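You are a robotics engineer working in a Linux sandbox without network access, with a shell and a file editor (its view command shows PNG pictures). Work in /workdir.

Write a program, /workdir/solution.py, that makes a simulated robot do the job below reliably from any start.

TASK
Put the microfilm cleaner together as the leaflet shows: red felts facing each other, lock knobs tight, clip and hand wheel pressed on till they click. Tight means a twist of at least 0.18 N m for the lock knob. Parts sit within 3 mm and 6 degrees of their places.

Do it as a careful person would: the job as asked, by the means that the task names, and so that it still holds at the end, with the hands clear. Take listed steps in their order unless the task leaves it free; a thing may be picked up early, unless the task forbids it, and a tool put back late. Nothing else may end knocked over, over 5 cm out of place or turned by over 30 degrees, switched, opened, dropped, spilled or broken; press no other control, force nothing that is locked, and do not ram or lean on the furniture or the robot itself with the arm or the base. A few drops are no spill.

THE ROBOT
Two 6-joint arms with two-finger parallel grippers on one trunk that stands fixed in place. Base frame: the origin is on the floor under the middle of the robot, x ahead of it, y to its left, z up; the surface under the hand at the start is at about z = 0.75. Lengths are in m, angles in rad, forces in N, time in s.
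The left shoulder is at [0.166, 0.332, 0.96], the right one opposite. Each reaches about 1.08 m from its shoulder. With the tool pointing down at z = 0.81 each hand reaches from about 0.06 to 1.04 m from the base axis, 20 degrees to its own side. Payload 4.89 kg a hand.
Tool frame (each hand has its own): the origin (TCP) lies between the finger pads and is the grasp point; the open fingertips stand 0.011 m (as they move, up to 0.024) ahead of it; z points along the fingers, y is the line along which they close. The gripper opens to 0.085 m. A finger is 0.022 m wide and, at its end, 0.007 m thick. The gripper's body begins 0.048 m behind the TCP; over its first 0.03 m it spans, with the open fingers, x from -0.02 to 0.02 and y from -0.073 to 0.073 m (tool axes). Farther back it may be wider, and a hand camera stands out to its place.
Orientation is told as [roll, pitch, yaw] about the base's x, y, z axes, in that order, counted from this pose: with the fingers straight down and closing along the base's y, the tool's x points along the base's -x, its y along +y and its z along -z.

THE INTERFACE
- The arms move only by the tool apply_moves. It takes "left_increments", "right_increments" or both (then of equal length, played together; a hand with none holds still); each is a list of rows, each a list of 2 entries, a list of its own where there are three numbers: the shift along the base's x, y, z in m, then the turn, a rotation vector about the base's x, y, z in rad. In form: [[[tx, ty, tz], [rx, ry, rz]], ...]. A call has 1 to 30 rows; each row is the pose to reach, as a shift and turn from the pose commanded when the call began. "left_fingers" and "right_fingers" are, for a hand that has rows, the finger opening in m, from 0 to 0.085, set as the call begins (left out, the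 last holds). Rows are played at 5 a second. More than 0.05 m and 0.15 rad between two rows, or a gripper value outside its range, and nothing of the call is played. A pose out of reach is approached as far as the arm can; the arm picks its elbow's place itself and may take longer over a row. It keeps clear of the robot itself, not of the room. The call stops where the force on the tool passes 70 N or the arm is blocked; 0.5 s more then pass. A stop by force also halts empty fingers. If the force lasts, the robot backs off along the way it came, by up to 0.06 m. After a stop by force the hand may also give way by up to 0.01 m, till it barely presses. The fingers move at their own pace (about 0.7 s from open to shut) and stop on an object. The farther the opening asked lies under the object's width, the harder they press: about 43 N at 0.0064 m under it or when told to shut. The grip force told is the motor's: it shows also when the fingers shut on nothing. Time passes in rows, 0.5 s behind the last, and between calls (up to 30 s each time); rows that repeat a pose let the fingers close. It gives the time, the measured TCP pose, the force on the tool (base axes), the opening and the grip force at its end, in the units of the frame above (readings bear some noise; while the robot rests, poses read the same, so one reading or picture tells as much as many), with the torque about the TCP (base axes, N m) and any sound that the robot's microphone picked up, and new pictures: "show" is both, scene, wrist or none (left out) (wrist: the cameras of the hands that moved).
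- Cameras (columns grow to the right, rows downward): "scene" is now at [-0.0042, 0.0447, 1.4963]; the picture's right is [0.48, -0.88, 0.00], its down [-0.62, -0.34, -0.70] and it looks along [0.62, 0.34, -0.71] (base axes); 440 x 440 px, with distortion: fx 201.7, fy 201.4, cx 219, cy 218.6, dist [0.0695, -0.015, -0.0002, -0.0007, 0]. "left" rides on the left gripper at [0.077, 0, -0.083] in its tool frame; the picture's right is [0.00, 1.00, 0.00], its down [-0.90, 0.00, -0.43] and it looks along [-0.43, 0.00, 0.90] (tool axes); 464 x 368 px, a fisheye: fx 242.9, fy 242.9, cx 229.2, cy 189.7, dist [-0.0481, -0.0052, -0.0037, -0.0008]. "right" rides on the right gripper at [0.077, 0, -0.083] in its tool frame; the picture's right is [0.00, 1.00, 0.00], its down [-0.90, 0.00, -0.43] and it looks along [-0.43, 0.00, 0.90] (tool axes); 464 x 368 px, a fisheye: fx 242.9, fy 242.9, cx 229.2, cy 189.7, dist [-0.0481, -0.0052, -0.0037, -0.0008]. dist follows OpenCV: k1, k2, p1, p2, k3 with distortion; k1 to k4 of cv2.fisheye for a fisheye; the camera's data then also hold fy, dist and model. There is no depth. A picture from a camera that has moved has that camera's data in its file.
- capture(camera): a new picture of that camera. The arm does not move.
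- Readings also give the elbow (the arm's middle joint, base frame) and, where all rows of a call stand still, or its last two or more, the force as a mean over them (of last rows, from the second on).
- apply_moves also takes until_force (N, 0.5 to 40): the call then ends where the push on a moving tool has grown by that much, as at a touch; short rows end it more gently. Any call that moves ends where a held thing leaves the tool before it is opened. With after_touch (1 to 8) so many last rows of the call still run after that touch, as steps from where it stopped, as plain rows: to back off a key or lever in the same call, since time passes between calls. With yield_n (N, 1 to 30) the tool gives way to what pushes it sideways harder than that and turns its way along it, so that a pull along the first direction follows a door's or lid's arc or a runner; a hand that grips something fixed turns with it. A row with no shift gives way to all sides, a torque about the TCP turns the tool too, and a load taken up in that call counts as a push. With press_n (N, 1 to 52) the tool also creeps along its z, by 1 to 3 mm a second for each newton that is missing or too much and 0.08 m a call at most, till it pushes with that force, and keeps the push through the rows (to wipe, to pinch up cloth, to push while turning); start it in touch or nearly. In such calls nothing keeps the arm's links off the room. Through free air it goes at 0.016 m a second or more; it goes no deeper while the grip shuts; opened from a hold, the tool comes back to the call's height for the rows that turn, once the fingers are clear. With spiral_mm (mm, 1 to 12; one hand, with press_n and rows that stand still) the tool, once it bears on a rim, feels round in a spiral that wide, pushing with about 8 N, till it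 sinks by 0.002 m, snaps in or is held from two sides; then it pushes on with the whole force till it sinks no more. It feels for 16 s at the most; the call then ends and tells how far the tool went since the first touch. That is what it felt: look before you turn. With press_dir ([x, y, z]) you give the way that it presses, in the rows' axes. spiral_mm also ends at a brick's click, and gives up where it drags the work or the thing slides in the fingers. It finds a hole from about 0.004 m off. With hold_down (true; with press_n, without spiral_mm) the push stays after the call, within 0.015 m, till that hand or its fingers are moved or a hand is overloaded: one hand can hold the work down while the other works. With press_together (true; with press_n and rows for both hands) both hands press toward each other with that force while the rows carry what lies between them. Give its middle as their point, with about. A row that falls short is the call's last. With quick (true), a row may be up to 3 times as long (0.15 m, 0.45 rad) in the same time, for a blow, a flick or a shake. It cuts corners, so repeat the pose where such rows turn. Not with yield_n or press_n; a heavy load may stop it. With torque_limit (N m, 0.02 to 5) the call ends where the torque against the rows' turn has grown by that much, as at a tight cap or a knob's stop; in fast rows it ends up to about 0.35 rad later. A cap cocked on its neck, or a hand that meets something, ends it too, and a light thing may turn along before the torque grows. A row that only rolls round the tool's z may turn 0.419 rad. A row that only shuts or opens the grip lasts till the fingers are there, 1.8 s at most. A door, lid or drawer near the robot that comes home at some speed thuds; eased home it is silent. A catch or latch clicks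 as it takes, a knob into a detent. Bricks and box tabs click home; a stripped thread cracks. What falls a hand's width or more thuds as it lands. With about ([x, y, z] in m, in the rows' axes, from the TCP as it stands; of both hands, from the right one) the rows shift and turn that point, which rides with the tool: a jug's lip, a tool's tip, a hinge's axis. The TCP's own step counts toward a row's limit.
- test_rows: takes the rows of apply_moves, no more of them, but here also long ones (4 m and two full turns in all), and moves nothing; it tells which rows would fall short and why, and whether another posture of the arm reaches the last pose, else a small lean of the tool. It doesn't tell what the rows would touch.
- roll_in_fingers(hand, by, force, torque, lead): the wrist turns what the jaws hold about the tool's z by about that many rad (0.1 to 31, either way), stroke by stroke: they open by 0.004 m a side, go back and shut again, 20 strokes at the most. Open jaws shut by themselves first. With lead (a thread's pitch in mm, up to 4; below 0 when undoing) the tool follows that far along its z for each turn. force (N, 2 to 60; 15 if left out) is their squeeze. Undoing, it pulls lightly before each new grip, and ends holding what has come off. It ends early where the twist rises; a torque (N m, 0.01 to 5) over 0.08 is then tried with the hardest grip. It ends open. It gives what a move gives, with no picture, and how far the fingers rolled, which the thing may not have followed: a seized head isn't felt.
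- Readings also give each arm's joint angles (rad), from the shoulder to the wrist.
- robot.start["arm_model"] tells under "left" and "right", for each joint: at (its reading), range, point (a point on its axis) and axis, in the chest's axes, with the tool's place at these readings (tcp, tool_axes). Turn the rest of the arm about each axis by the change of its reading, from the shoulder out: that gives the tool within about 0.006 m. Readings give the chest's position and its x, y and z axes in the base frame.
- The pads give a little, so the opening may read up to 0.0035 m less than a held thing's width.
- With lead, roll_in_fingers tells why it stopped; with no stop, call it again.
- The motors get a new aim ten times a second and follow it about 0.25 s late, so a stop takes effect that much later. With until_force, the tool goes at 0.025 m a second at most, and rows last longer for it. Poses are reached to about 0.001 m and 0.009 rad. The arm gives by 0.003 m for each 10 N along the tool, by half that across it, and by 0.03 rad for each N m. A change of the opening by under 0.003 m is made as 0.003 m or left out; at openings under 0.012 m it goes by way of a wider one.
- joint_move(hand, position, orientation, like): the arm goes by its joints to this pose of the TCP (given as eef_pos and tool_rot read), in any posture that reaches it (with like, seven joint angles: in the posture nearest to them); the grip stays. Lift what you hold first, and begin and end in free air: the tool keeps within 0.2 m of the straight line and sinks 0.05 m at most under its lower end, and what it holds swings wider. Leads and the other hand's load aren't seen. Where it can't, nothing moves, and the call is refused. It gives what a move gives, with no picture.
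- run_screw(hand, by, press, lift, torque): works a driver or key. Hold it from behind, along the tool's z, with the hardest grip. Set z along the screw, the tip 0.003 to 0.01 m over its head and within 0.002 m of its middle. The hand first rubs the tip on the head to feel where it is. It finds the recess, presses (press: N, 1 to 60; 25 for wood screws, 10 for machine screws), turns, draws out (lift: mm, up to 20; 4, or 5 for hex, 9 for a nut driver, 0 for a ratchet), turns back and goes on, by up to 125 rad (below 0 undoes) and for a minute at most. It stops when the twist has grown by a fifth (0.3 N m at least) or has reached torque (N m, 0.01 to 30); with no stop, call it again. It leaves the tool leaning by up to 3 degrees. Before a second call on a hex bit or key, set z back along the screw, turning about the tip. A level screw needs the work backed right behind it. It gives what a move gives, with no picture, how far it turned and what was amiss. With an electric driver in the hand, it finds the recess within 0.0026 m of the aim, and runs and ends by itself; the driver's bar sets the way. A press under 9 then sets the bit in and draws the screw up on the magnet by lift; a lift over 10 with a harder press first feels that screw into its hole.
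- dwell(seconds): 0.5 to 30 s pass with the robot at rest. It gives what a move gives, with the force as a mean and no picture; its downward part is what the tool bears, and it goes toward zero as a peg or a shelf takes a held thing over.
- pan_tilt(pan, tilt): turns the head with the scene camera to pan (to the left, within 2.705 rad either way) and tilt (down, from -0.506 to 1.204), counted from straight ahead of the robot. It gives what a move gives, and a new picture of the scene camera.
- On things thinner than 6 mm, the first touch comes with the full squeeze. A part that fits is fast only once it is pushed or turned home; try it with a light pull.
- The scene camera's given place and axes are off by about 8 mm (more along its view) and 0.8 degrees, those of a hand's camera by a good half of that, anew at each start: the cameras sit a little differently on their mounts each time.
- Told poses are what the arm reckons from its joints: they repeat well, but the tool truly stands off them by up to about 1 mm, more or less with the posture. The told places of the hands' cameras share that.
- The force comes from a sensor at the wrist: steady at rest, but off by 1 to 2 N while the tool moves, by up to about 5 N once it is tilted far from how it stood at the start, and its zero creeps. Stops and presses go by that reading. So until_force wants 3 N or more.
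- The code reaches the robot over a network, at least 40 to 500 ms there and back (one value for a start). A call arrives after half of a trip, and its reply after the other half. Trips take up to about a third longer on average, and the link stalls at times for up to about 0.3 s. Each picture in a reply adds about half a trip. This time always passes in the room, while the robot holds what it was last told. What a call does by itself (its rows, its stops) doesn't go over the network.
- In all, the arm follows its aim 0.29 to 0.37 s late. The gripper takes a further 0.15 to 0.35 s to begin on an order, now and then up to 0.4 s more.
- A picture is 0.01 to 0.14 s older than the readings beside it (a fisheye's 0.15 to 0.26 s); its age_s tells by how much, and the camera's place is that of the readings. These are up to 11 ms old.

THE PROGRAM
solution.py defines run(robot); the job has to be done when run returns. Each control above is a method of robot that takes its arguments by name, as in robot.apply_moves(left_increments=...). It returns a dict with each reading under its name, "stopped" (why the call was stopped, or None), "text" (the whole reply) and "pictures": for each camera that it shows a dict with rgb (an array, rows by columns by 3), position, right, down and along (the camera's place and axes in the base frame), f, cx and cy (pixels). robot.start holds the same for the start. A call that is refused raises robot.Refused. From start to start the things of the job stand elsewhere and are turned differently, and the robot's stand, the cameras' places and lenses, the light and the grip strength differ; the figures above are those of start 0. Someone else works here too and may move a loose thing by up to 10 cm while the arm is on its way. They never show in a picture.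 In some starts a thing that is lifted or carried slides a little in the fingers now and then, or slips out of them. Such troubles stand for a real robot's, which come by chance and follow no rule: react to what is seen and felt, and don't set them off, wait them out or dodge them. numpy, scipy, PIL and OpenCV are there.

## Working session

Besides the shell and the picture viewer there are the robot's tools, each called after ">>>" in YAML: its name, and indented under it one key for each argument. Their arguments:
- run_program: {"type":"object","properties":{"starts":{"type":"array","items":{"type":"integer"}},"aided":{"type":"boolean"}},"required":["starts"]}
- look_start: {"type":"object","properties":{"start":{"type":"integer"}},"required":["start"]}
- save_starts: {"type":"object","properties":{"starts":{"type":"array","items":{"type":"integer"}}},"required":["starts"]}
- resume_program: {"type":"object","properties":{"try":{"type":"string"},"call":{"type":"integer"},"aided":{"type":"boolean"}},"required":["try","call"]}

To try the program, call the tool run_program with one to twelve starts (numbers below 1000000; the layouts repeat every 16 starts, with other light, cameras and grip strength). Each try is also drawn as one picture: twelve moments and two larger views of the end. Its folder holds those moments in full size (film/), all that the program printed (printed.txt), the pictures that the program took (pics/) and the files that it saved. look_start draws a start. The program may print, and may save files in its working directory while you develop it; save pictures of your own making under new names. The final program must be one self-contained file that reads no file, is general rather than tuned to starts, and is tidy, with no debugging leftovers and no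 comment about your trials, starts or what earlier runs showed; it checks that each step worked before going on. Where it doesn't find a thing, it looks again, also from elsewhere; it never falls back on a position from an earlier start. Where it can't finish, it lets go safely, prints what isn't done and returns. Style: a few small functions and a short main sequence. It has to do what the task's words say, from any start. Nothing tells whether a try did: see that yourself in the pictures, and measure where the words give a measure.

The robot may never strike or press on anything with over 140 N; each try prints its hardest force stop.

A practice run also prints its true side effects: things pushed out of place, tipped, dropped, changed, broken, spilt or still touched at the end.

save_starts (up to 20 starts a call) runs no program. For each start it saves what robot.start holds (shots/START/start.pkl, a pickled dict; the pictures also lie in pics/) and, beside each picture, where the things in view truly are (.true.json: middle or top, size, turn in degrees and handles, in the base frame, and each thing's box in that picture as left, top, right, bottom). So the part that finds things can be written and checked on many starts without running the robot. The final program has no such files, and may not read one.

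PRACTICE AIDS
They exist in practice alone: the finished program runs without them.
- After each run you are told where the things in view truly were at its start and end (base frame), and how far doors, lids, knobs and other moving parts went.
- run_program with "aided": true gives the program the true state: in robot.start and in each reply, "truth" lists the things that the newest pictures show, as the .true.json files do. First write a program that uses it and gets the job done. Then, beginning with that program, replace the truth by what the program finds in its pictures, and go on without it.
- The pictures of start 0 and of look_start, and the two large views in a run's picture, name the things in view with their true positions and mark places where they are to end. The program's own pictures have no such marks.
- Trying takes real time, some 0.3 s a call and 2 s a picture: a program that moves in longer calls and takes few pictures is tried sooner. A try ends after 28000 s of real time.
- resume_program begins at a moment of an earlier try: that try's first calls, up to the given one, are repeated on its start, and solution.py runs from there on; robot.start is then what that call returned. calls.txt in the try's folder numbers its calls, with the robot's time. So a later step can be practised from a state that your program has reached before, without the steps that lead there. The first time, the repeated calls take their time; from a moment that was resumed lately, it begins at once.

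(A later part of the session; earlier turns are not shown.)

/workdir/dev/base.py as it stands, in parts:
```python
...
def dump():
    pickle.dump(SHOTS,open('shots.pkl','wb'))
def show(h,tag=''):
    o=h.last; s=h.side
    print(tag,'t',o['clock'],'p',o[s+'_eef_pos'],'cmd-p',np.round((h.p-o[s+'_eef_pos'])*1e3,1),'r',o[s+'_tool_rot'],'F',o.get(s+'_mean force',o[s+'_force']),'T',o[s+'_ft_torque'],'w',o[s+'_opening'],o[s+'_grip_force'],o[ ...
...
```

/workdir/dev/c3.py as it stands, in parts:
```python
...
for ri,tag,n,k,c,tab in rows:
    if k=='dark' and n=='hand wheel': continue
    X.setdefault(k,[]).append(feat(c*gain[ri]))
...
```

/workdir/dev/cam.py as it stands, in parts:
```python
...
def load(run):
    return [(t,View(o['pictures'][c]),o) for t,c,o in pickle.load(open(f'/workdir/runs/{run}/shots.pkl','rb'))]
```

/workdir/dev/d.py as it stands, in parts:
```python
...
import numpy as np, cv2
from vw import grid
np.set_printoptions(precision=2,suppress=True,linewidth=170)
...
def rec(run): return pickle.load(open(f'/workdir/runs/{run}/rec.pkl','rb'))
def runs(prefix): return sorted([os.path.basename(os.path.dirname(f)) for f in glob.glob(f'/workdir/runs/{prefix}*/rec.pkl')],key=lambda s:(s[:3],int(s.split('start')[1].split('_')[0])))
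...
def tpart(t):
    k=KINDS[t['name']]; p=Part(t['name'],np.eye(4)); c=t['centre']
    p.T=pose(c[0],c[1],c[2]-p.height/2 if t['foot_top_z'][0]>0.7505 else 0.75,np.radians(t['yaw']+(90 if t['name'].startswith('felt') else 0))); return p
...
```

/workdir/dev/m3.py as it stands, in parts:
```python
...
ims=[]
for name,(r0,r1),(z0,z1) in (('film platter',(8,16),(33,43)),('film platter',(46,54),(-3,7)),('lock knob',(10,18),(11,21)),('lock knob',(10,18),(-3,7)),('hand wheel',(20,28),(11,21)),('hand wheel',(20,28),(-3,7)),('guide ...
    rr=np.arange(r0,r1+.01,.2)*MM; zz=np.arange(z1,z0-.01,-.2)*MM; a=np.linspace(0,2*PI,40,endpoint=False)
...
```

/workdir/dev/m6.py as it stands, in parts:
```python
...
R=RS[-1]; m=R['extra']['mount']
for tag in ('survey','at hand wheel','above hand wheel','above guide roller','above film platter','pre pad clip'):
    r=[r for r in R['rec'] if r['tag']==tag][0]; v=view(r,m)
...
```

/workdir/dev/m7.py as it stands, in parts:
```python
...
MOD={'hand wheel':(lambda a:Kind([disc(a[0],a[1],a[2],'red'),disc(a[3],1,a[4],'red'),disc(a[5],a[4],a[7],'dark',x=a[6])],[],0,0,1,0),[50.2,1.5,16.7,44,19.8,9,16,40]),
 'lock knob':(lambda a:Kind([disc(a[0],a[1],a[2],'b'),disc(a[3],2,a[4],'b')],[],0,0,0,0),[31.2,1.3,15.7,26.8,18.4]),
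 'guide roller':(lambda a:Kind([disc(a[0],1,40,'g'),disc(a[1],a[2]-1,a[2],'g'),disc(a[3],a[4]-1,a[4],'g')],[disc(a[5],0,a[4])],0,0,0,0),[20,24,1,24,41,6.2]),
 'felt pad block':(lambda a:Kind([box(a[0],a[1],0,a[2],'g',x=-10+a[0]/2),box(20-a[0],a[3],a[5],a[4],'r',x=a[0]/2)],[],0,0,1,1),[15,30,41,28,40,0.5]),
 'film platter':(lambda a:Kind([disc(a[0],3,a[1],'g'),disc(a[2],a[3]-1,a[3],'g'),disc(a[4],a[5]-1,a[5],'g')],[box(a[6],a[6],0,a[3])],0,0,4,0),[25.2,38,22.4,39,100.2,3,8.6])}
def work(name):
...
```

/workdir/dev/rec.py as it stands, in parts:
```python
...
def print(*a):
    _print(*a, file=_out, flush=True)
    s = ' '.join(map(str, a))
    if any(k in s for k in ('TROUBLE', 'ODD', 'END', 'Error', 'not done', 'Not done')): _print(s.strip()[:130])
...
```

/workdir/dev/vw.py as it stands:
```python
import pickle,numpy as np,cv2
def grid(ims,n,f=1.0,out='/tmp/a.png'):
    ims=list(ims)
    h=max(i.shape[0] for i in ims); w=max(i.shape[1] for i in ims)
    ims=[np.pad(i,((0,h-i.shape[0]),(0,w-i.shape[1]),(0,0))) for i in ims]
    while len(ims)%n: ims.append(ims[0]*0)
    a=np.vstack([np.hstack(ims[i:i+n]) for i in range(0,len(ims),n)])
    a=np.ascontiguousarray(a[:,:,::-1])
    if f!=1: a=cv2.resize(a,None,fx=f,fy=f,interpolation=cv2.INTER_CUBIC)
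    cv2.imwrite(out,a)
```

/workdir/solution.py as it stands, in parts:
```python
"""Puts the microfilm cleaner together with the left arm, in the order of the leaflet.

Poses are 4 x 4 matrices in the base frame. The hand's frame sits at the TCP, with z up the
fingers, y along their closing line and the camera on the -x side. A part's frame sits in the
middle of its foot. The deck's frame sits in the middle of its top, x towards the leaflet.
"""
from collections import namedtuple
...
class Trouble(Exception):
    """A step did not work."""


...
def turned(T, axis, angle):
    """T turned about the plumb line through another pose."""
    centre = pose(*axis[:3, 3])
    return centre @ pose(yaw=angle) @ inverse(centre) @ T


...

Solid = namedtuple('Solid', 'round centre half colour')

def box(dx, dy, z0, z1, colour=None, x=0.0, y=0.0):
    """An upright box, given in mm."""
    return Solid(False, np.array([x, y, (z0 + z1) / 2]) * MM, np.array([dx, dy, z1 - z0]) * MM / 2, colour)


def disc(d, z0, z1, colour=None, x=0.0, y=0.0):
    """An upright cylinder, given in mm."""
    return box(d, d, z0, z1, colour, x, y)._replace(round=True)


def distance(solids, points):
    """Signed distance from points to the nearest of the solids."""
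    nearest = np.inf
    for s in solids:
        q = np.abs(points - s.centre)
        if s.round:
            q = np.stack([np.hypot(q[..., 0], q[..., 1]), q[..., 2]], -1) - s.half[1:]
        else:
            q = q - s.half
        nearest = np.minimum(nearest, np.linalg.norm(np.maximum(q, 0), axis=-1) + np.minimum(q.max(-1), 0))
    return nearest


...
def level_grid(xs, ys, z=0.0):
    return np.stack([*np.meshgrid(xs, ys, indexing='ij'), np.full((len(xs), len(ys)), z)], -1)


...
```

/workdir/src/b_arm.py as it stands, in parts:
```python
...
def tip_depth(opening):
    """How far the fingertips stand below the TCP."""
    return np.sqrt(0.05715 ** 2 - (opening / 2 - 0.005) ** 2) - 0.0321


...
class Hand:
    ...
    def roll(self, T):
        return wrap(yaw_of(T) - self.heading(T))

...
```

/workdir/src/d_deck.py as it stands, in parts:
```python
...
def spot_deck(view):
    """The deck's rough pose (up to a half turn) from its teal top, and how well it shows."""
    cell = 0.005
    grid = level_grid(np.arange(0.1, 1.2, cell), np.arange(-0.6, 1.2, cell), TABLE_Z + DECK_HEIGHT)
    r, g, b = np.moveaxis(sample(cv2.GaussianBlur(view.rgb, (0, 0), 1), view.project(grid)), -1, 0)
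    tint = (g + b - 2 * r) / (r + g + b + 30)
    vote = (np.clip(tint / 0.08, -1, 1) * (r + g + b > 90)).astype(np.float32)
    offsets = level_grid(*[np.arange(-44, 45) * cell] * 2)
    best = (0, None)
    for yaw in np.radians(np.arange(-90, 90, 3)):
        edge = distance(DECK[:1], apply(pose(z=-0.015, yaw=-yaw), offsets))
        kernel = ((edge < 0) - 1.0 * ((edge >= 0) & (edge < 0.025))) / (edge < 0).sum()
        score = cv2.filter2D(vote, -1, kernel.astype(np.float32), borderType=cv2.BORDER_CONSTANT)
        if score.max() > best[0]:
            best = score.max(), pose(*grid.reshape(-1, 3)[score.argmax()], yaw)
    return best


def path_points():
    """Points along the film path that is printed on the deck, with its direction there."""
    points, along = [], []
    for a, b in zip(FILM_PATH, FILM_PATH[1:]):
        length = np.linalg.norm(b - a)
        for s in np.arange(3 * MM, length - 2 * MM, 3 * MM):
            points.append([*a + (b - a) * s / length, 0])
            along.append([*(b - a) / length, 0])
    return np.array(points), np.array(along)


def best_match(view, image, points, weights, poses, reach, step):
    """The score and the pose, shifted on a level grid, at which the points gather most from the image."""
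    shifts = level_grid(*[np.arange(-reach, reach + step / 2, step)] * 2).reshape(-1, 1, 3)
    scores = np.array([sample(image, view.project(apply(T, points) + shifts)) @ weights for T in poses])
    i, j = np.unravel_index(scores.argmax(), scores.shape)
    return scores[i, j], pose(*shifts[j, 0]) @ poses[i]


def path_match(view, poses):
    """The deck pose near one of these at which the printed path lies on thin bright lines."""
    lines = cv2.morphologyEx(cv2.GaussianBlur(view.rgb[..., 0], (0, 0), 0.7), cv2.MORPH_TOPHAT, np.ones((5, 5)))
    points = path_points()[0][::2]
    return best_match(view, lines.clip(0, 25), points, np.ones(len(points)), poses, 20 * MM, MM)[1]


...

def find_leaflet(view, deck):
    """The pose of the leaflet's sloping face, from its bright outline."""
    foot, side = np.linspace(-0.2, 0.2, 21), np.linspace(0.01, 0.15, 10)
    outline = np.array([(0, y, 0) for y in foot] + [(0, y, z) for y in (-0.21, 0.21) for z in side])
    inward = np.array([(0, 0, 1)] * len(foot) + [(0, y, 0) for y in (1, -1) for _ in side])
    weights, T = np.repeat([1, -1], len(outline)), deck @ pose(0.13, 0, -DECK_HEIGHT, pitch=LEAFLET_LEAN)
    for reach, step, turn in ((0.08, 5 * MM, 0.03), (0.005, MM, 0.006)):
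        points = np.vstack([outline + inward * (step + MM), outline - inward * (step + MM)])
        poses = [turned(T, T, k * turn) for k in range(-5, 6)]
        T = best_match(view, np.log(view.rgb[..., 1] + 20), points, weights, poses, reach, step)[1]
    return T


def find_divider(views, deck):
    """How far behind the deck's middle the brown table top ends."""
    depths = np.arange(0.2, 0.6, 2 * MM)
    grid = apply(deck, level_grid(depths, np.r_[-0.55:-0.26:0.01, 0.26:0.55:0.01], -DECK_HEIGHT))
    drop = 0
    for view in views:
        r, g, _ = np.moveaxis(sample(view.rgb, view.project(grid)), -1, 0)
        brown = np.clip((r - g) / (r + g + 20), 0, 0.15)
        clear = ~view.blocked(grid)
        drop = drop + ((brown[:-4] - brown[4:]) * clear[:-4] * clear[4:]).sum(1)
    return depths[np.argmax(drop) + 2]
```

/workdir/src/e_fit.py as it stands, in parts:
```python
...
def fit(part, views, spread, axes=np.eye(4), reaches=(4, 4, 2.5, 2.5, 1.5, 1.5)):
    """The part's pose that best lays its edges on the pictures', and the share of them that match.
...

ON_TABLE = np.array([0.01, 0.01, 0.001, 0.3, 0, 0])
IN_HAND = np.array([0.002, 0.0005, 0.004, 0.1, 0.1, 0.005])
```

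```bash
cd /workdir && cat > src/a_model.py <<'E'
"""Puts the microfilm cleaner together with the left arm, in the order of the leaflet.

Poses are 4 x 4 matrices in the base frame. The hand's frame sits at the TCP, with z up the
fingers, y along their closing line and the camera on the -x side. A part's frame sits in the
middle of its foot. The deck's frame sits in the middle of its top, x towards the leaflet.
"""
from collections import namedtuple
from functools import lru_cache
from itertools import product

import cv2
import numpy as np
from scipy.ndimage import gaussian_filter1d
from scipy.optimize import least_squares
from scipy.spatial.transform import Rotation

MM = 0.001
PI = np.pi
TABLE_Z = 0.75
DECK_HEIGHT = 0.03


class Trouble(Exception):
    """A step did not work."""


# ---------------------------------------------------------------- geometry

def pose(x=0.0, y=0.0, z=0.0, yaw=0.0, pitch=0.0, roll=0.0):
    """A pose, or an array of poses if the arguments are arrays."""
    values = np.stack(np.broadcast_arrays(x, y, z, roll, pitch, yaw), -1)
    T = np.zeros(values.shape[:-1] + (4, 4))
    T[..., :3, :3] = Rotation.from_euler('xyz', values[..., 3:]).as_matrix()
    T[..., :3, 3], T[..., 3, 3] = values[..., :3], 1
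    return T


def apply(T, points):
    return np.asarray(points) @ T[:3, :3].T + T[:3, 3]


def inverse(T):
    return np.linalg.inv(T)


def raised(T, dz):
    return pose(z=dz) @ T


def turned(T, axis, angle):
    """T turned about the plumb line through another pose."""
    centre = pose(*axis[:3, 3])
    return centre @ pose(yaw=angle) @ inverse(centre) @ T


def wrap(angle):
    return (angle + PI) % (2 * PI) - PI


def yaw_of(T):
    return np.arctan2(T[1, 0] - T[0, 1], T[0, 0] + T[1, 1])


def tilt_of(T):
    return np.arccos(np.clip(T[2, 2], -1, 1))


def apart(A, B):
    return np.linalg.norm(A[:3, 3] - B[:3, 3])


def unit(v):
    return v / (np.linalg.norm(v, axis=-1, keepdims=True) + 1e-12)


def grid(xs, ys, zs=(0.0,)):
    return np.stack(np.meshgrid(xs, ys, zs, indexing='ij'), -1).reshape(-1, 3)


Solid = namedtuple('Solid', 'round centre half colour')


def box(dx, dy, z0, z1, colour=None, x=0.0, y=0.0):
    """An upright box, given in mm."""
    return Solid(False, np.array([x, y, (z0 + z1) / 2]) * MM, np.array([dx, dy, z1 - z0]) * MM / 2, colour)


def disc(d, z0, z1, colour=None, x=0.0, y=0.0):
    """An upright cylinder, given in mm."""
    return box(d, d, z0, z1, colour, x, y)._replace(round=True)


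def distance(solids, points):
    """Signed distance from points to the nearest of the solids."""
    nearest = np.inf
    for s in solids:
        q = np.abs(points - s.centre)
        if s.round:
            q = np.stack([np.hypot(q[..., 0], q[..., 1]), q[..., 2]], -1) - s.half[1:]
        else:
            q = q - s.half
        nearest = np.minimum(nearest, np.linalg.norm(np.maximum(q, 0), axis=-1) + np.minimum(q.max(-1), 0))
    return nearest


def outline(s, end, n):
    """The polygon of a solid's foot (end -1) or top (end 1)."""
    a = np.arange(n) * 2 * PI / n
    ring = np.c_[np.cos(a), np.sin(a)]
    return s.centre + s.half * np.c_[ring if s.round else ring / np.abs(ring).max(1, keepdims=True), np.full(n, end)]


def rim(s, z, n):
    """Points round a solid's side at height z, clear of its corners, with their outward normals."""
    if s.round:
        a = (np.arange(n) + 0.5) * 2 * PI / n
        normal = np.c_[np.cos(a), np.sin(a), 0 * a]
        points = normal * s.half
    else:
        normal = np.repeat([[1, 0, 0], [0, 1, 0], [-1, 0, 0], [0, -1, 0]], n // 4, 0).astype(float)
        along = np.tile(np.linspace(-0.75, 0.75, n // 4), 4)[:, None] * np.cross([0, 0, 1], normal)
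        points = (normal + along) * s.half
    return points + [s.centre[0], s.centre[1], z], normal


# ---------------------------------------------------------------- the kit

# grip_z: the TCP's height over the foot in a grip; symmetry: how many turns about its axis leave
# the part as it was (0: any); reversible: whether it is the same upside down
Kind = namedtuple('Kind', 'solids holes grip_z symmetry reversible')
KINDS = {
    'film platter': Kind([disc(25.2, 3, 38, 'grey'), disc(22.6, 38, 39, 'grey'), disc(100.6, 0, 3, 'grey')],
                         [box(8.3, 8.3, 0, 39)], 37 * MM, 4, False),
    'film roll': Kind([disc(57, 0.5, 34.5, 'dark'), disc(33, 0, 35, 'grey')], [disc(25.6, 0, 35)], 35 * MM, 0, True),
    'empty core': Kind([disc(50, 0, 35, 'yellow')], [disc(25.6, 0, 35)], 35 * MM, 0, True),
    'lock knob': Kind([disc(32, 0.5, 15.3, 'brass'), disc(26.2, 0, 18.5, 'brass')], [disc(7, 0, 9)], 28 * MM, 0, False),
    'felt pad block': Kind([box(15.6, 30.2, 0, 40.3, 'grey', x=-2.2), box(4.4, 28.3, 0.6, 40, 'red', x=7.8)],
                           [], 46 * MM, 1, True),
    'pad clip': Kind([box(96, 28, 0, 12, 'orange')],
                     [disc(6.5, 0, 12, x=37), disc(6.5, 0, 12, x=-37)], 27 * MM, 2, True),
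    'dust roller': Kind([disc(34, 0, 39, 'blue')], [disc(8.4, 0, 39)], 38 * MM, 0, True),
    'guide roller': Kind([disc(24, 40, 41, 'grey'), disc(20, 1.5, 40, 'grey'), disc(24.4, 0.5, 1.5, 'grey')],
                         [disc(6.2, 0.5, 41)], 40 * MM, 0, True),
    'hand wheel': Kind([disc(50.4, 1.8, 16.6, 'red'), disc(45, 0, 19.8, 'red'), disc(8.5, 19.8, 40, 'dark', x=16)],
                       [], 27 * MM, 1, False),
}

DECK = [box(180, 320, -30, 0), box(50, 39, 0, 8, x=-54, y=5),
        disc(11, 0, 47.5, x=33, y=85), disc(11, 0, 47.5, x=33, y=-85),
        disc(11, 0, 50, x=-54, y=42), disc(11, 0, 50, x=-54, y=-32),
        disc(7.5, 0, 39, x=-54, y=110), disc(5.5, 0, 39, x=-54, y=-70), disc(7, 0, 18, x=-54, y=-126)]
FILM_PATH = np.array([[26.4, 113.9], [-53.9, 129.2], [-68.1, 123], [-73, 110.1], [-54, 25], [-54, -15],
                      [-67, -70], [-59.9, -81.9], [20, -107.6]]) * MM

# The leaflet is a tent card; its frame lies in the sloping face, x up from the middle of its foot.
LEAFLET_SLOPE = pose(pitch=-np.radians(63))
LEAFLET = [box(297, 420, -300, 0, x=148.5)]
DIVIDER = [box(1000, 3000, -30, 1000, x=500)]

# the part, its place in the deck's frame, and how far above that it meets its pin or slot
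Step = namedtuple('Step', 'name seat entry')


def step(name, x, y, z, top, yaw=0):
    return Step(name, pose(x * MM, y * MM, z * MM, np.radians(yaw)), (top - z) * MM)


STEPS = [
    step('film platter', 33, 85, 3, 47.5), step('film platter', 33, -85, 3, 47.5),
    step('film roll', 33, 85, 6, 47.5), step('empty core', 33, -85, 6, 47.5),
    step('lock knob', 33, 85, 42, 47.5), step('lock knob', 33, -85, 42, 47.5),
    step('felt pad block', -43.6, 5, 0, 8, yaw=180), step('felt pad block', -64.4, 5, 0, 8),
    step('pad clip', -54, 5, 41, 50, yaw=90),
    step('dust roller', -54, 110, 3, 39), step('guide roller', -54, -70, 3, 39),
    step('hand wheel', -54, -126, 3, 18, yaw=-90),
]


class Part:
    """One part of the kit, where it was last seen, and how well it showed there."""

    def __init__(self, name, T, score=1.0):
        self.name, self.kind, self.T, self.score = name, KINDS[name], T, score
        self.hull = np.vstack([outline(s, end, 16) for s in self.kind.solids for end in (-1, 1)])
        self.height = self.hull[:, 2].max()
        self.radius = np.hypot(self.hull[:, 0], self.hull[:, 1]).max()
        self.views = []

    def middle(self):
        return apply(self.T, [0, 0, self.height / 2])

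    def flipped(self, T):
        return T @ pose(z=self.height, roll=PI)

    def resting(self, T, level=TABLE_Z):
        """T raised or lowered till the part's lowest point lies at this level."""
        return raised(T, level - apply(T, self.hull)[:, 2].min())

    def overlaps(self, other):
        return min(distance(a.kind.solids, apply(inverse(a.T) @ b.T, np.vstack([b.hull, b.hull.mean(0)]))).min()
                   for a, b in ((self, other), (other, self))) < 0
E
cat > src/c_view.py <<'E'


# ---------------------------------------------------------------- pictures

class View:
    """A picture of the hand's fisheye camera; mount corrects the camera's told place and axes."""

    def __init__(self, picture, mount, hand, opening):
        self.rgb = picture['rgb'].astype(np.float32)
        self.focal = np.array([picture['f'], picture['fy']])
        self.centre = np.array([picture['cx'], picture['cy']])
        self.bend = np.r_[np.asarray(picture['dist'])[::-1], 1]
        u, _, v = np.linalg.svd(np.array([picture['right'], picture['down'], picture['along']]).T)
        self.told = np.array(picture['position']), u @ v
        self.hand = hand
        self.clear = self.remount(mount).open_view(opening)

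    def remount(self, mount):
        place, axes = self.told
        self.place, self.axes = place + axes @ mount[:3], axes @ Rotation.from_rotvec(mount[3:]).as_matrix()
        return self

    def project(self, points):
        q = (points - self.place) @ self.axes
        side = np.hypot(q[..., :1], q[..., 1:2]) + 1e-12
        angle = np.arctan2(side, q[..., 2:]).clip(0, 1.3)
        return q[..., :2] * (angle * np.polyval(self.bend, angle ** 2) / side) * self.focal + self.centre

    def paint(self, mask, T, solids, value=0):
        """Fills the mask where the solids show."""
        for s in solids:
            low, high = (self.project(apply(T, outline(s, end, 48))).round().astype(np.int32) for end in (-1, 1))
            for polygon in (low, high, *np.stack([low, high, np.roll(high, 1, 0), np.roll(low, 1, 0)], 1)):
                cv2.fillPoly(mask, [polygon], value)

    def open_view(self, opening):
        """One at the pixels that show the room, zero at the rim and where the hand itself shows."""
        w, tip = opening / 2 / MM, -tip_depth(opening) / MM
        hand = [box(56, 50, 60, 80)]
        for side in (-1, 1):
            hand += [box(23, 9, tip - 1, tip + 38, y=side * (w + 3.7)),
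                     box(24, 14, tip + 20, tip + 40, y=side * (w + 12)),
                     box(40, 34, tip + 44, 80, y=side * (w + 10)),
                     box(26, 50 - w / 2, tip + 55, 85, y=side * (w / 4 + 50))]
        mask = np.zeros(self.rgb.shape[:2], np.float32)
        cv2.circle(mask, self.centre.astype(int).tolist(), int(0.92 * self.focal[0]), 1, -1)
        self.paint(mask, self.hand, hand)
        return np.pad(mask[3:-3, 3:-3], 3)

    def blocked(self, points):
        return sample(self.clear, self.project(points)) < 0.99


def sample(image, pixels):
    """The image's values at these pixels; zero outside it."""
    flat = pixels.reshape(-1, 2).astype(np.float32)
    rows = np.resize(flat, (len(flat) // 1024 + 1, 1024, 2))
    values = cv2.remap(image, rows, None, cv2.INTER_LINEAR)
    return values.reshape(-1, *image.shape[2:])[:len(flat)].reshape(pixels.shape[:-1] + image.shape[2:])


def blur(image, width):
    return cv2.GaussianBlur(image, (0, 0), width)
E
python3 - <<'E'
s=open('src/d_deck.py').read()
old=s[s.index("    cell = 0.005"):s.index("def path_points")]
s=s.replace(old,'''    cell = 0.005
    spots = grid(0.1 + cell * np.arange(220), -0.6 + cell * np.arange(360), [TABLE_Z + DECK_HEIGHT])
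    r, g, b = sample(blur(view.rgb, 1), view.project(spots)).T
    teal = (g + b - 2 * r) / (r + g + b + 30)
    vote = (np.clip(teal / 0.08, -1, 1) * (r + g + b > 90)).astype(np.float32).reshape(220, 360)
    offsets = grid(*[np.arange(-44, 45) * cell] * 2).reshape(89, 89, 3)
    best = (0, None)
    for yaw in np.radians(np.arange(-90, 90, 3)):
        edge = distance(DECK[:1], apply(pose(z=-0.015, yaw=-yaw), offsets))
        kernel = ((edge < 0) - 1.0 * ((edge >= 0) & (edge < 0.025))) / (edge < 0).sum()
        score = cv2.filter2D(vote, -1, kernel.astype(np.float32), borderType=cv2.BORDER_CONSTANT)
        if score.max() > best[0]:
            best = score.max(), pose(*spots[score.argmax()], yaw)
    return best


''')
s=s.replace("level_grid(*[np.arange(-reach, reach + step / 2, step)] * 2).reshape(-1, 1, 3)","grid(*[np.arange(-reach, reach + step / 2, step)] * 2)[:, None]")
s=s.replace("cv2.GaussianBlur(view.rgb[..., 0], (0, 0), 0.7)","blur(view.rgb[..., 0], 0.7)")
old=s[s.index("def find_leaflet"):]
s=s.replace(old,'''def find_leaflet(view, deck):
    """The pose of the leaflet's sloping face, from its bright outline."""
    foot, side = np.linspace(-0.2, 0.2, 21), np.linspace(0.01, 0.15, 10)
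    border = np.vstack([grid([0], foot), grid(side, [-0.21]), grid(side, [0.21])])
    inward = np.repeat([(1, 0, 0), (0, 1, 0), (0, -1, 0)], [len(foot), len(side), len(side)], 0)
    weights, T = np.repeat([1, -1], len(border)), deck @ pose(0.13, 0, -DECK_HEIGHT) @ LEAFLET_SLOPE
    for reach, step, turn in ((0.08, 5 * MM, 0.03), (0.005, MM, 0.006)):
        points = np.vstack([border + inward * (step + MM), border - inward * (step + MM)])
        poses = [turned(T, T, k * turn) for k in range(-5, 6)]
        T = best_match(view, np.log(view.rgb[..., 1] + 20), points, weights, poses, reach, step)[1]
    return T


def find_divider(views, deck):
    """The pose of the wall behind the deck, from where the brown table top ends."""
    depths = np.arange(0.2, 0.6, 2 * MM)
    spots = apply(deck, grid(depths, np.r_[-0.55:-0.26:0.01, 0.26:0.55:0.01], [-DECK_HEIGHT]))
    drop = 0
    for view in views:
        r, g, _ = sample(view.rgb, view.project(spots)).T
        brown = np.where(view.blocked(spots), np.nan, np.clip((r - g) / (r + g + 20), 0, 0.15)).reshape(len(depths), -1)
        drop = drop + np.nansum(brown[:-4] - brown[4:], 1)
    return deck @ pose(depths[np.argmax(drop) + 2])


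def colour_cast(view, deck):
    """The gains that give the table round the deck its usual brown, in half its brightness."""
    spots = apply(deck, grid(np.arange(-0.2, 0.1, 0.01), np.r_[-0.35:-0.2:0.01, 0.2:0.35:0.01], [-DECK_HEIGHT]))
    gains = np.array([85, 64, 55]) / np.median(sample(view.rgb, view.project(spots[~view.blocked(spots)])), 0)
    return (gains / np.sqrt(gains[1])).astype(np.float32)
''').replace("usual brown, in half its brightness.","usual brown.")
open('src/d_deck.py','w').write(s)
E
cat > src/f_find.py <<'E'


# ---------------------------------------------------------------- finding parts

# each material in shade and in light, and how far its tint may stray from that line
COLOURS = {
    'table': ((52, 37, 31), (112, 90, 80), 0.035), 'deck': ((70, 92, 86), (150, 172, 164), 0.04),
    'grey': ((66, 63, 58), (245, 246, 248), 0.05), 'dark': ((26, 24, 24), (24, 9, 5), 0.12),
    'yellow': ((123, 92, 16), (245, 237, 155), 0.08), 'brass': ((105, 89, 57), (240, 232, 200), 0.045),
    'orange': ((150, 80, 30), (252, 195, 129), 0.09), 'red': ((90, 12, 10), (201, 140, 138), 0.09),
    'blue': ((8, 32, 80), (135, 182, 237), 0.14),
}


def tint(rgb):
    return np.log(np.float32(rgb) + 8) @ np.float32([[1, 0, 0.067], [-1, 1, 0.067], [0, -1, 0.067]])


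def colour_votes(rgb):
    """For each pixel and material, from -1 (it is another) to 1 (it is this one)."""
    tints, costs = tint(blur(rgb, 0.7)), []
    for shade, light, width in COLOURS.values():
        offset, line = tints - tint(shade), tint(light) - tint(shade)
        offset -= (offset @ line / (line @ line)).clip(0, 1)[..., None] * line
        costs.append(1.25 * np.log1p((offset ** 2).sum(-1) / width ** 2) + np.log(width))
    best, second = np.sort(costs, 0)[:2]
    floors = np.array([-0.1 if name == 'dark' else -1 for name in COLOURS])[:, None, None]
    return (np.where(costs == best, second, best) - costs).clip(floors, 1).astype(np.float32)


def evidence(bench, view, on_deck):
    """The view's colour votes, wiped where no loose part can show."""
    mask, width = np.zeros_like(view.clear), (inverse(bench.deck) @ bench.divider)[0, 3] / MM + 400
    view.paint(mask, bench.divider, [box(width, 1360, -31, -30, x=-width / 2)], 1)
    view.paint(mask, bench.leaflet, [box(297, 420, -1, 0, x=148.5)])
    view.paint(mask, bench.leaflet @ inverse(LEAFLET_SLOPE), [box(220, 420, -1, 0, x=110)])
    view.paint(mask, bench.deck, DECK[1:] if on_deck else DECK)
    for part in bench.fitted:
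        view.paint(mask, part.T, part.kind.solids)
    return colour_votes(view.rgb * bench.gains) * cv2.erode(mask, np.ones((5, 5))) * view.clear


@lru_cache(None)
def surface(name):
    """Points spread over a part's outside: their places, normals, areas and materials."""
    kind, rows = KINDS[name], []
    for s in kind.solids:
        (a, b, c), colour = s.half, list(COLOURS).index(s.colour)
        counts = np.clip(s.half / (2.5 * MM), [4, 4, 1], [10, 10, 5]).round()
        xs, ys, zs = ((np.arange(n) + 0.5) / n * 2 - 1 for n in counts)
        rows += [(s.centre + s.half * [x, y, end], [0, 0, end], 4 * a * b / len(xs) / len(ys), colour)
                 for x, y, end in product(xs, ys, (-1, 1)) if not s.round or np.hypot(x, y) < 0.97]
        rows += [(p, normal, (PI * a / 4 if s.round else abs(normal @ [b, a, 0])) * c / len(zs), colour)
                 for z in zs for p, normal in zip(*rim(s, s.centre[2] + z * c, 16))]
    points, normals, areas, colours = (np.array(column) for column in zip(*rows))
    outside = (distance(kind.solids, points + normals * 0.3 * MM) > 0) & (distance(kind.holes, points) > 0.1 * MM)
    return points[outside], normals[outside], areas[outside], colours[outside]


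def colour_score(name, poses, views, votes):
    """For each pose, the area of the part that shows in its own colours less the area that does not."""
    points, normals, areas, colours = surface(name)
    axes = poses[:, :3, :3].transpose(0, 2, 1)
    points, normals, score = points @ axes + poses[:, None, :3, 3], normals @ axes, 0
    for view, vote in zip(views, votes):
        facing = (normals * unit(view.place - points)).sum(-1).clip(0) * areas
        pixels = view.project(points).round().astype(int).clip(0, np.array(vote.shape[:0:-1]) - 1)
        score = score + (facing * vote[colours, pixels[..., 1], pixels[..., 0]]).sum(1) / len(views)
    return score


def hot_spots(bench, part, views, votes, heights):
    """The places where most of the part's colours show in all the views, the clearest first."""
    spots = apply(bench.deck, grid(np.arange(-0.4, 0.4, 0.006), np.arange(-0.68, 0.68, 0.006), heights - DECK_HEIGHT))
    colours, size = np.unique(surface(part.name)[3]), min(part.radius, 0.025)
    heat = np.mean([sample(blur(vote[colours].max(0).clip(0), 120 * size / (view.place[2] - TABLE_Z)),
                           view.project(spots)) for view, vote in zip(views, votes)], 0)
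    for _ in range(5):
        if heat.max() > 0.15:
            spot = spots[heat.argmax()]
            heat[np.linalg.norm((spots - spot)[:, :2], axis=1) < part.radius + 0.02] = 0
            yield spot


def attitudes(kind, tumbled):
    """Ways in which a part may stand, or with tumbled also lie."""
    spins = np.arange(0, 2 * PI / kind.symmetry, PI / 4) if kind.symmetry else [0]
    tips = np.arange(1, 4 if kind.reversible else 7) * PI / 6 if tumbled else []
    return np.array([pose(yaw=spin + turn) for spin in spins for turn in (0, PI / 8)]
                    + [pose(yaw=turn, pitch=tip) @ pose(yaw=spin)
                       for tip, spin, turn in product(tips, spins, np.arange(0, 2 * PI, PI / 6))])


def place_by_colour(part, spot, views, votes, tumbled):
    """The pose near the spot in which the part's colours fit best, and its score."""
    chance, to_foot = np.random.default_rng(0), pose(z=-part.height / 2)
    steps = np.linspace(-1, 1, 3 if tumbled else 5) * max(0.6 * part.radius, 0.012)
    poses = (pose(*(spot + grid(steps, steps)).T)[:, None] @ attitudes(part.kind, tumbled)).reshape(-1, 4, 4)
    spread = np.array([6 * MM, 6 * MM, 6 * MM * tumbled, 0.3, 0.25 * tumbled, 0.25 * tumbled])
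    for scale in np.geomspace(1, 0.15, 10 if tumbled else 4):
        scores = colour_score(part.name, poses @ to_foot, views, votes)
        order = np.argsort(-scores)[:40 if tumbled else 8]
        best, nudges = poses[order], chance.normal(size=(12 * len(order), 6)) * spread * scale
        poses = np.vstack([best, pose(*nudges[:, :3].T) @ best.repeat(12, 0) @ pose(0, 0, 0, *nudges[:, 3:].T)])
    return best[0] @ to_foot, scores.max()


def sightings(bench, name, views, votes, tumbled=False):
    """The parts of this name that the views show, each with the area that it accounts for."""
    model = Part(name, np.eye(4))
    heights = np.arange(0.012, 0.08, 0.014) if tumbled else np.array([model.height / 2])
    for spot in hot_spots(bench, model, views, votes, heights):
        T, area = place_by_colour(model, spot, views, votes, tumbled)
        share = area / surface(name)[2].sum() * 4
        if share > (0.05 if name == 'film roll' else 0.2):
            starts = [T @ pose(yaw=turn) for turn in ((0, 0.5, 1) if name == 'film platter' else (0,))]
            T, match = max((fit(Part(name, T), views, FREE if tumbled else ON_TABLE) for T in starts), key=lambda f: f[1])
            part = Part(name, model.flipped(T) if model.kind.reversible and T[2, 2] < 0 else T, match)
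            part.share = share
            yield part, area
E
python3 - <<'E'
s=open('src/e_fit.py').read()
s=s.replace("ON_TABLE = np.array([0.01, 0.01, 0.001, 0.3, 0, 0])","ON_TABLE = np.array([0.01, 0.01, 0.0003, 0.3, 0, 0])\nFREE = np.array([0.01, 0.01, 0.01, 0.3, 0.3, 0.3])")
open('src/e_fit.py','w').write(s)
s=open('dev/d.py').read()
s=s.replace("from vw import grid","from vw import grid as sheet")
s+='''
class B: pass
CAL=pickle.load(open('/workdir/dev/cal010.pkl','rb'))
def scene(run):
    R=rec(run); m,D=CAL[run] if run in CAL else (R['extra']['mount'],R['extra']['deck'])
    b=B(); b.deck=D; b.fitted=[]; b.loose=[]; b.mount=m
    v0=view([r for r in R['rec'] if r['tag'] in('over','cal')][0],m); b.leaflet=find_leaflet(v0,D); b.gains=colour_cast(v0,D); b.divider=D@pose(0.334)
    return R,b
'''
open('dev/d.py','w').write(s)
E
cat > dev/f1.py <<'E'
from d import *
from multiprocessing import Pool
def work(run):
    R,b=scene(run); out=[]
    for i,r in enumerate(R['rec']):
        if r['tag']!='survey': continue
        v=view(r,b.mount); t0=time.process_time(); votes=[evidence(b,v,False)]
        S=[s for n in KINDS for s in sightings(b,n,[v],votes)]
        ts=[t for t in r['truth'] if t['name'] in KINDS]
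        out.append((run,i,[(p.name,p.T,p.score,p.share,a) for p,a in S],[(t,float(1-v.blocked(apply(tpart(t).T,tpart(t).hull)).mean())) for t in ts],time.process_time()-t0,v.place))
    return out
O=sum(Pool(2).map(work,runs('010')+runs('012')),[])
pickle.dump(O,open('/tmp/O.pkl','wb')); print(np.mean([o[4] for o in O]))
E
cat > dev/f2.py <<'E'
from d import *
O=pickle.load(open('/tmp/O.pkl','rb'))
ims=[]
for n in KINDS:
    im=np.full((330,440,3),255,np.uint8); miss=0; tot=0; E=[]
    for run,i,S,ts,_,eye in O:
        for name,T,m,sh,a in S:
            if name!=n: continue
            p=Part(name,T); near=[(np.linalg.norm(p.middle()-t['centre']),t) for t,_ in ts]; d,t=min(near,key=lambda x:x[0]) if near else (9,None)
            ok=d<0.006 and t['name']==n
            if ok and p.kind.symmetry in(1,2): ok=abs(wrap((yaw_of(T)-yaw_of(tpart(t).T))*p.kind.symmetry))<0.4 or None
            c=(0,160,0) if ok else (255,160,0) if ok is None else (0,0,255) if (d<0.03 and t['name']==n) else (255,0,0) if d>0.05 else (200,0,200)
            cv2.circle(im,(int(sh*300),int(320-m*300)),2,c,-1)
        for t,vis in ts:
            if t['name']==n and vis>0.95:
                tot+=1; miss+=not any(name==n and np.linalg.norm(Part(name,T).middle()-t['centre'])<0.006 for name,T,*_ in S)
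    for g in (.2,.4,.6,.8,1): cv2.line(im,(int(g*300),0),(int(g*300),330),(200,200,200)); cv2.line(im,(0,int(320-g*300)),(440,int(320-g*300)),(200,200,200))
    cv2.putText(im,f'{n} miss {miss}/{tot}',(5,14),0,.5,(0,0,0)); ims.append(im)
sheet(ims,3)
E
time python3 dev/f1.py && python3 dev/f2.py
```

```text
0.9374547226083335
real	0m58.770s
user	1m53.227s
sys	0m2.114s
```

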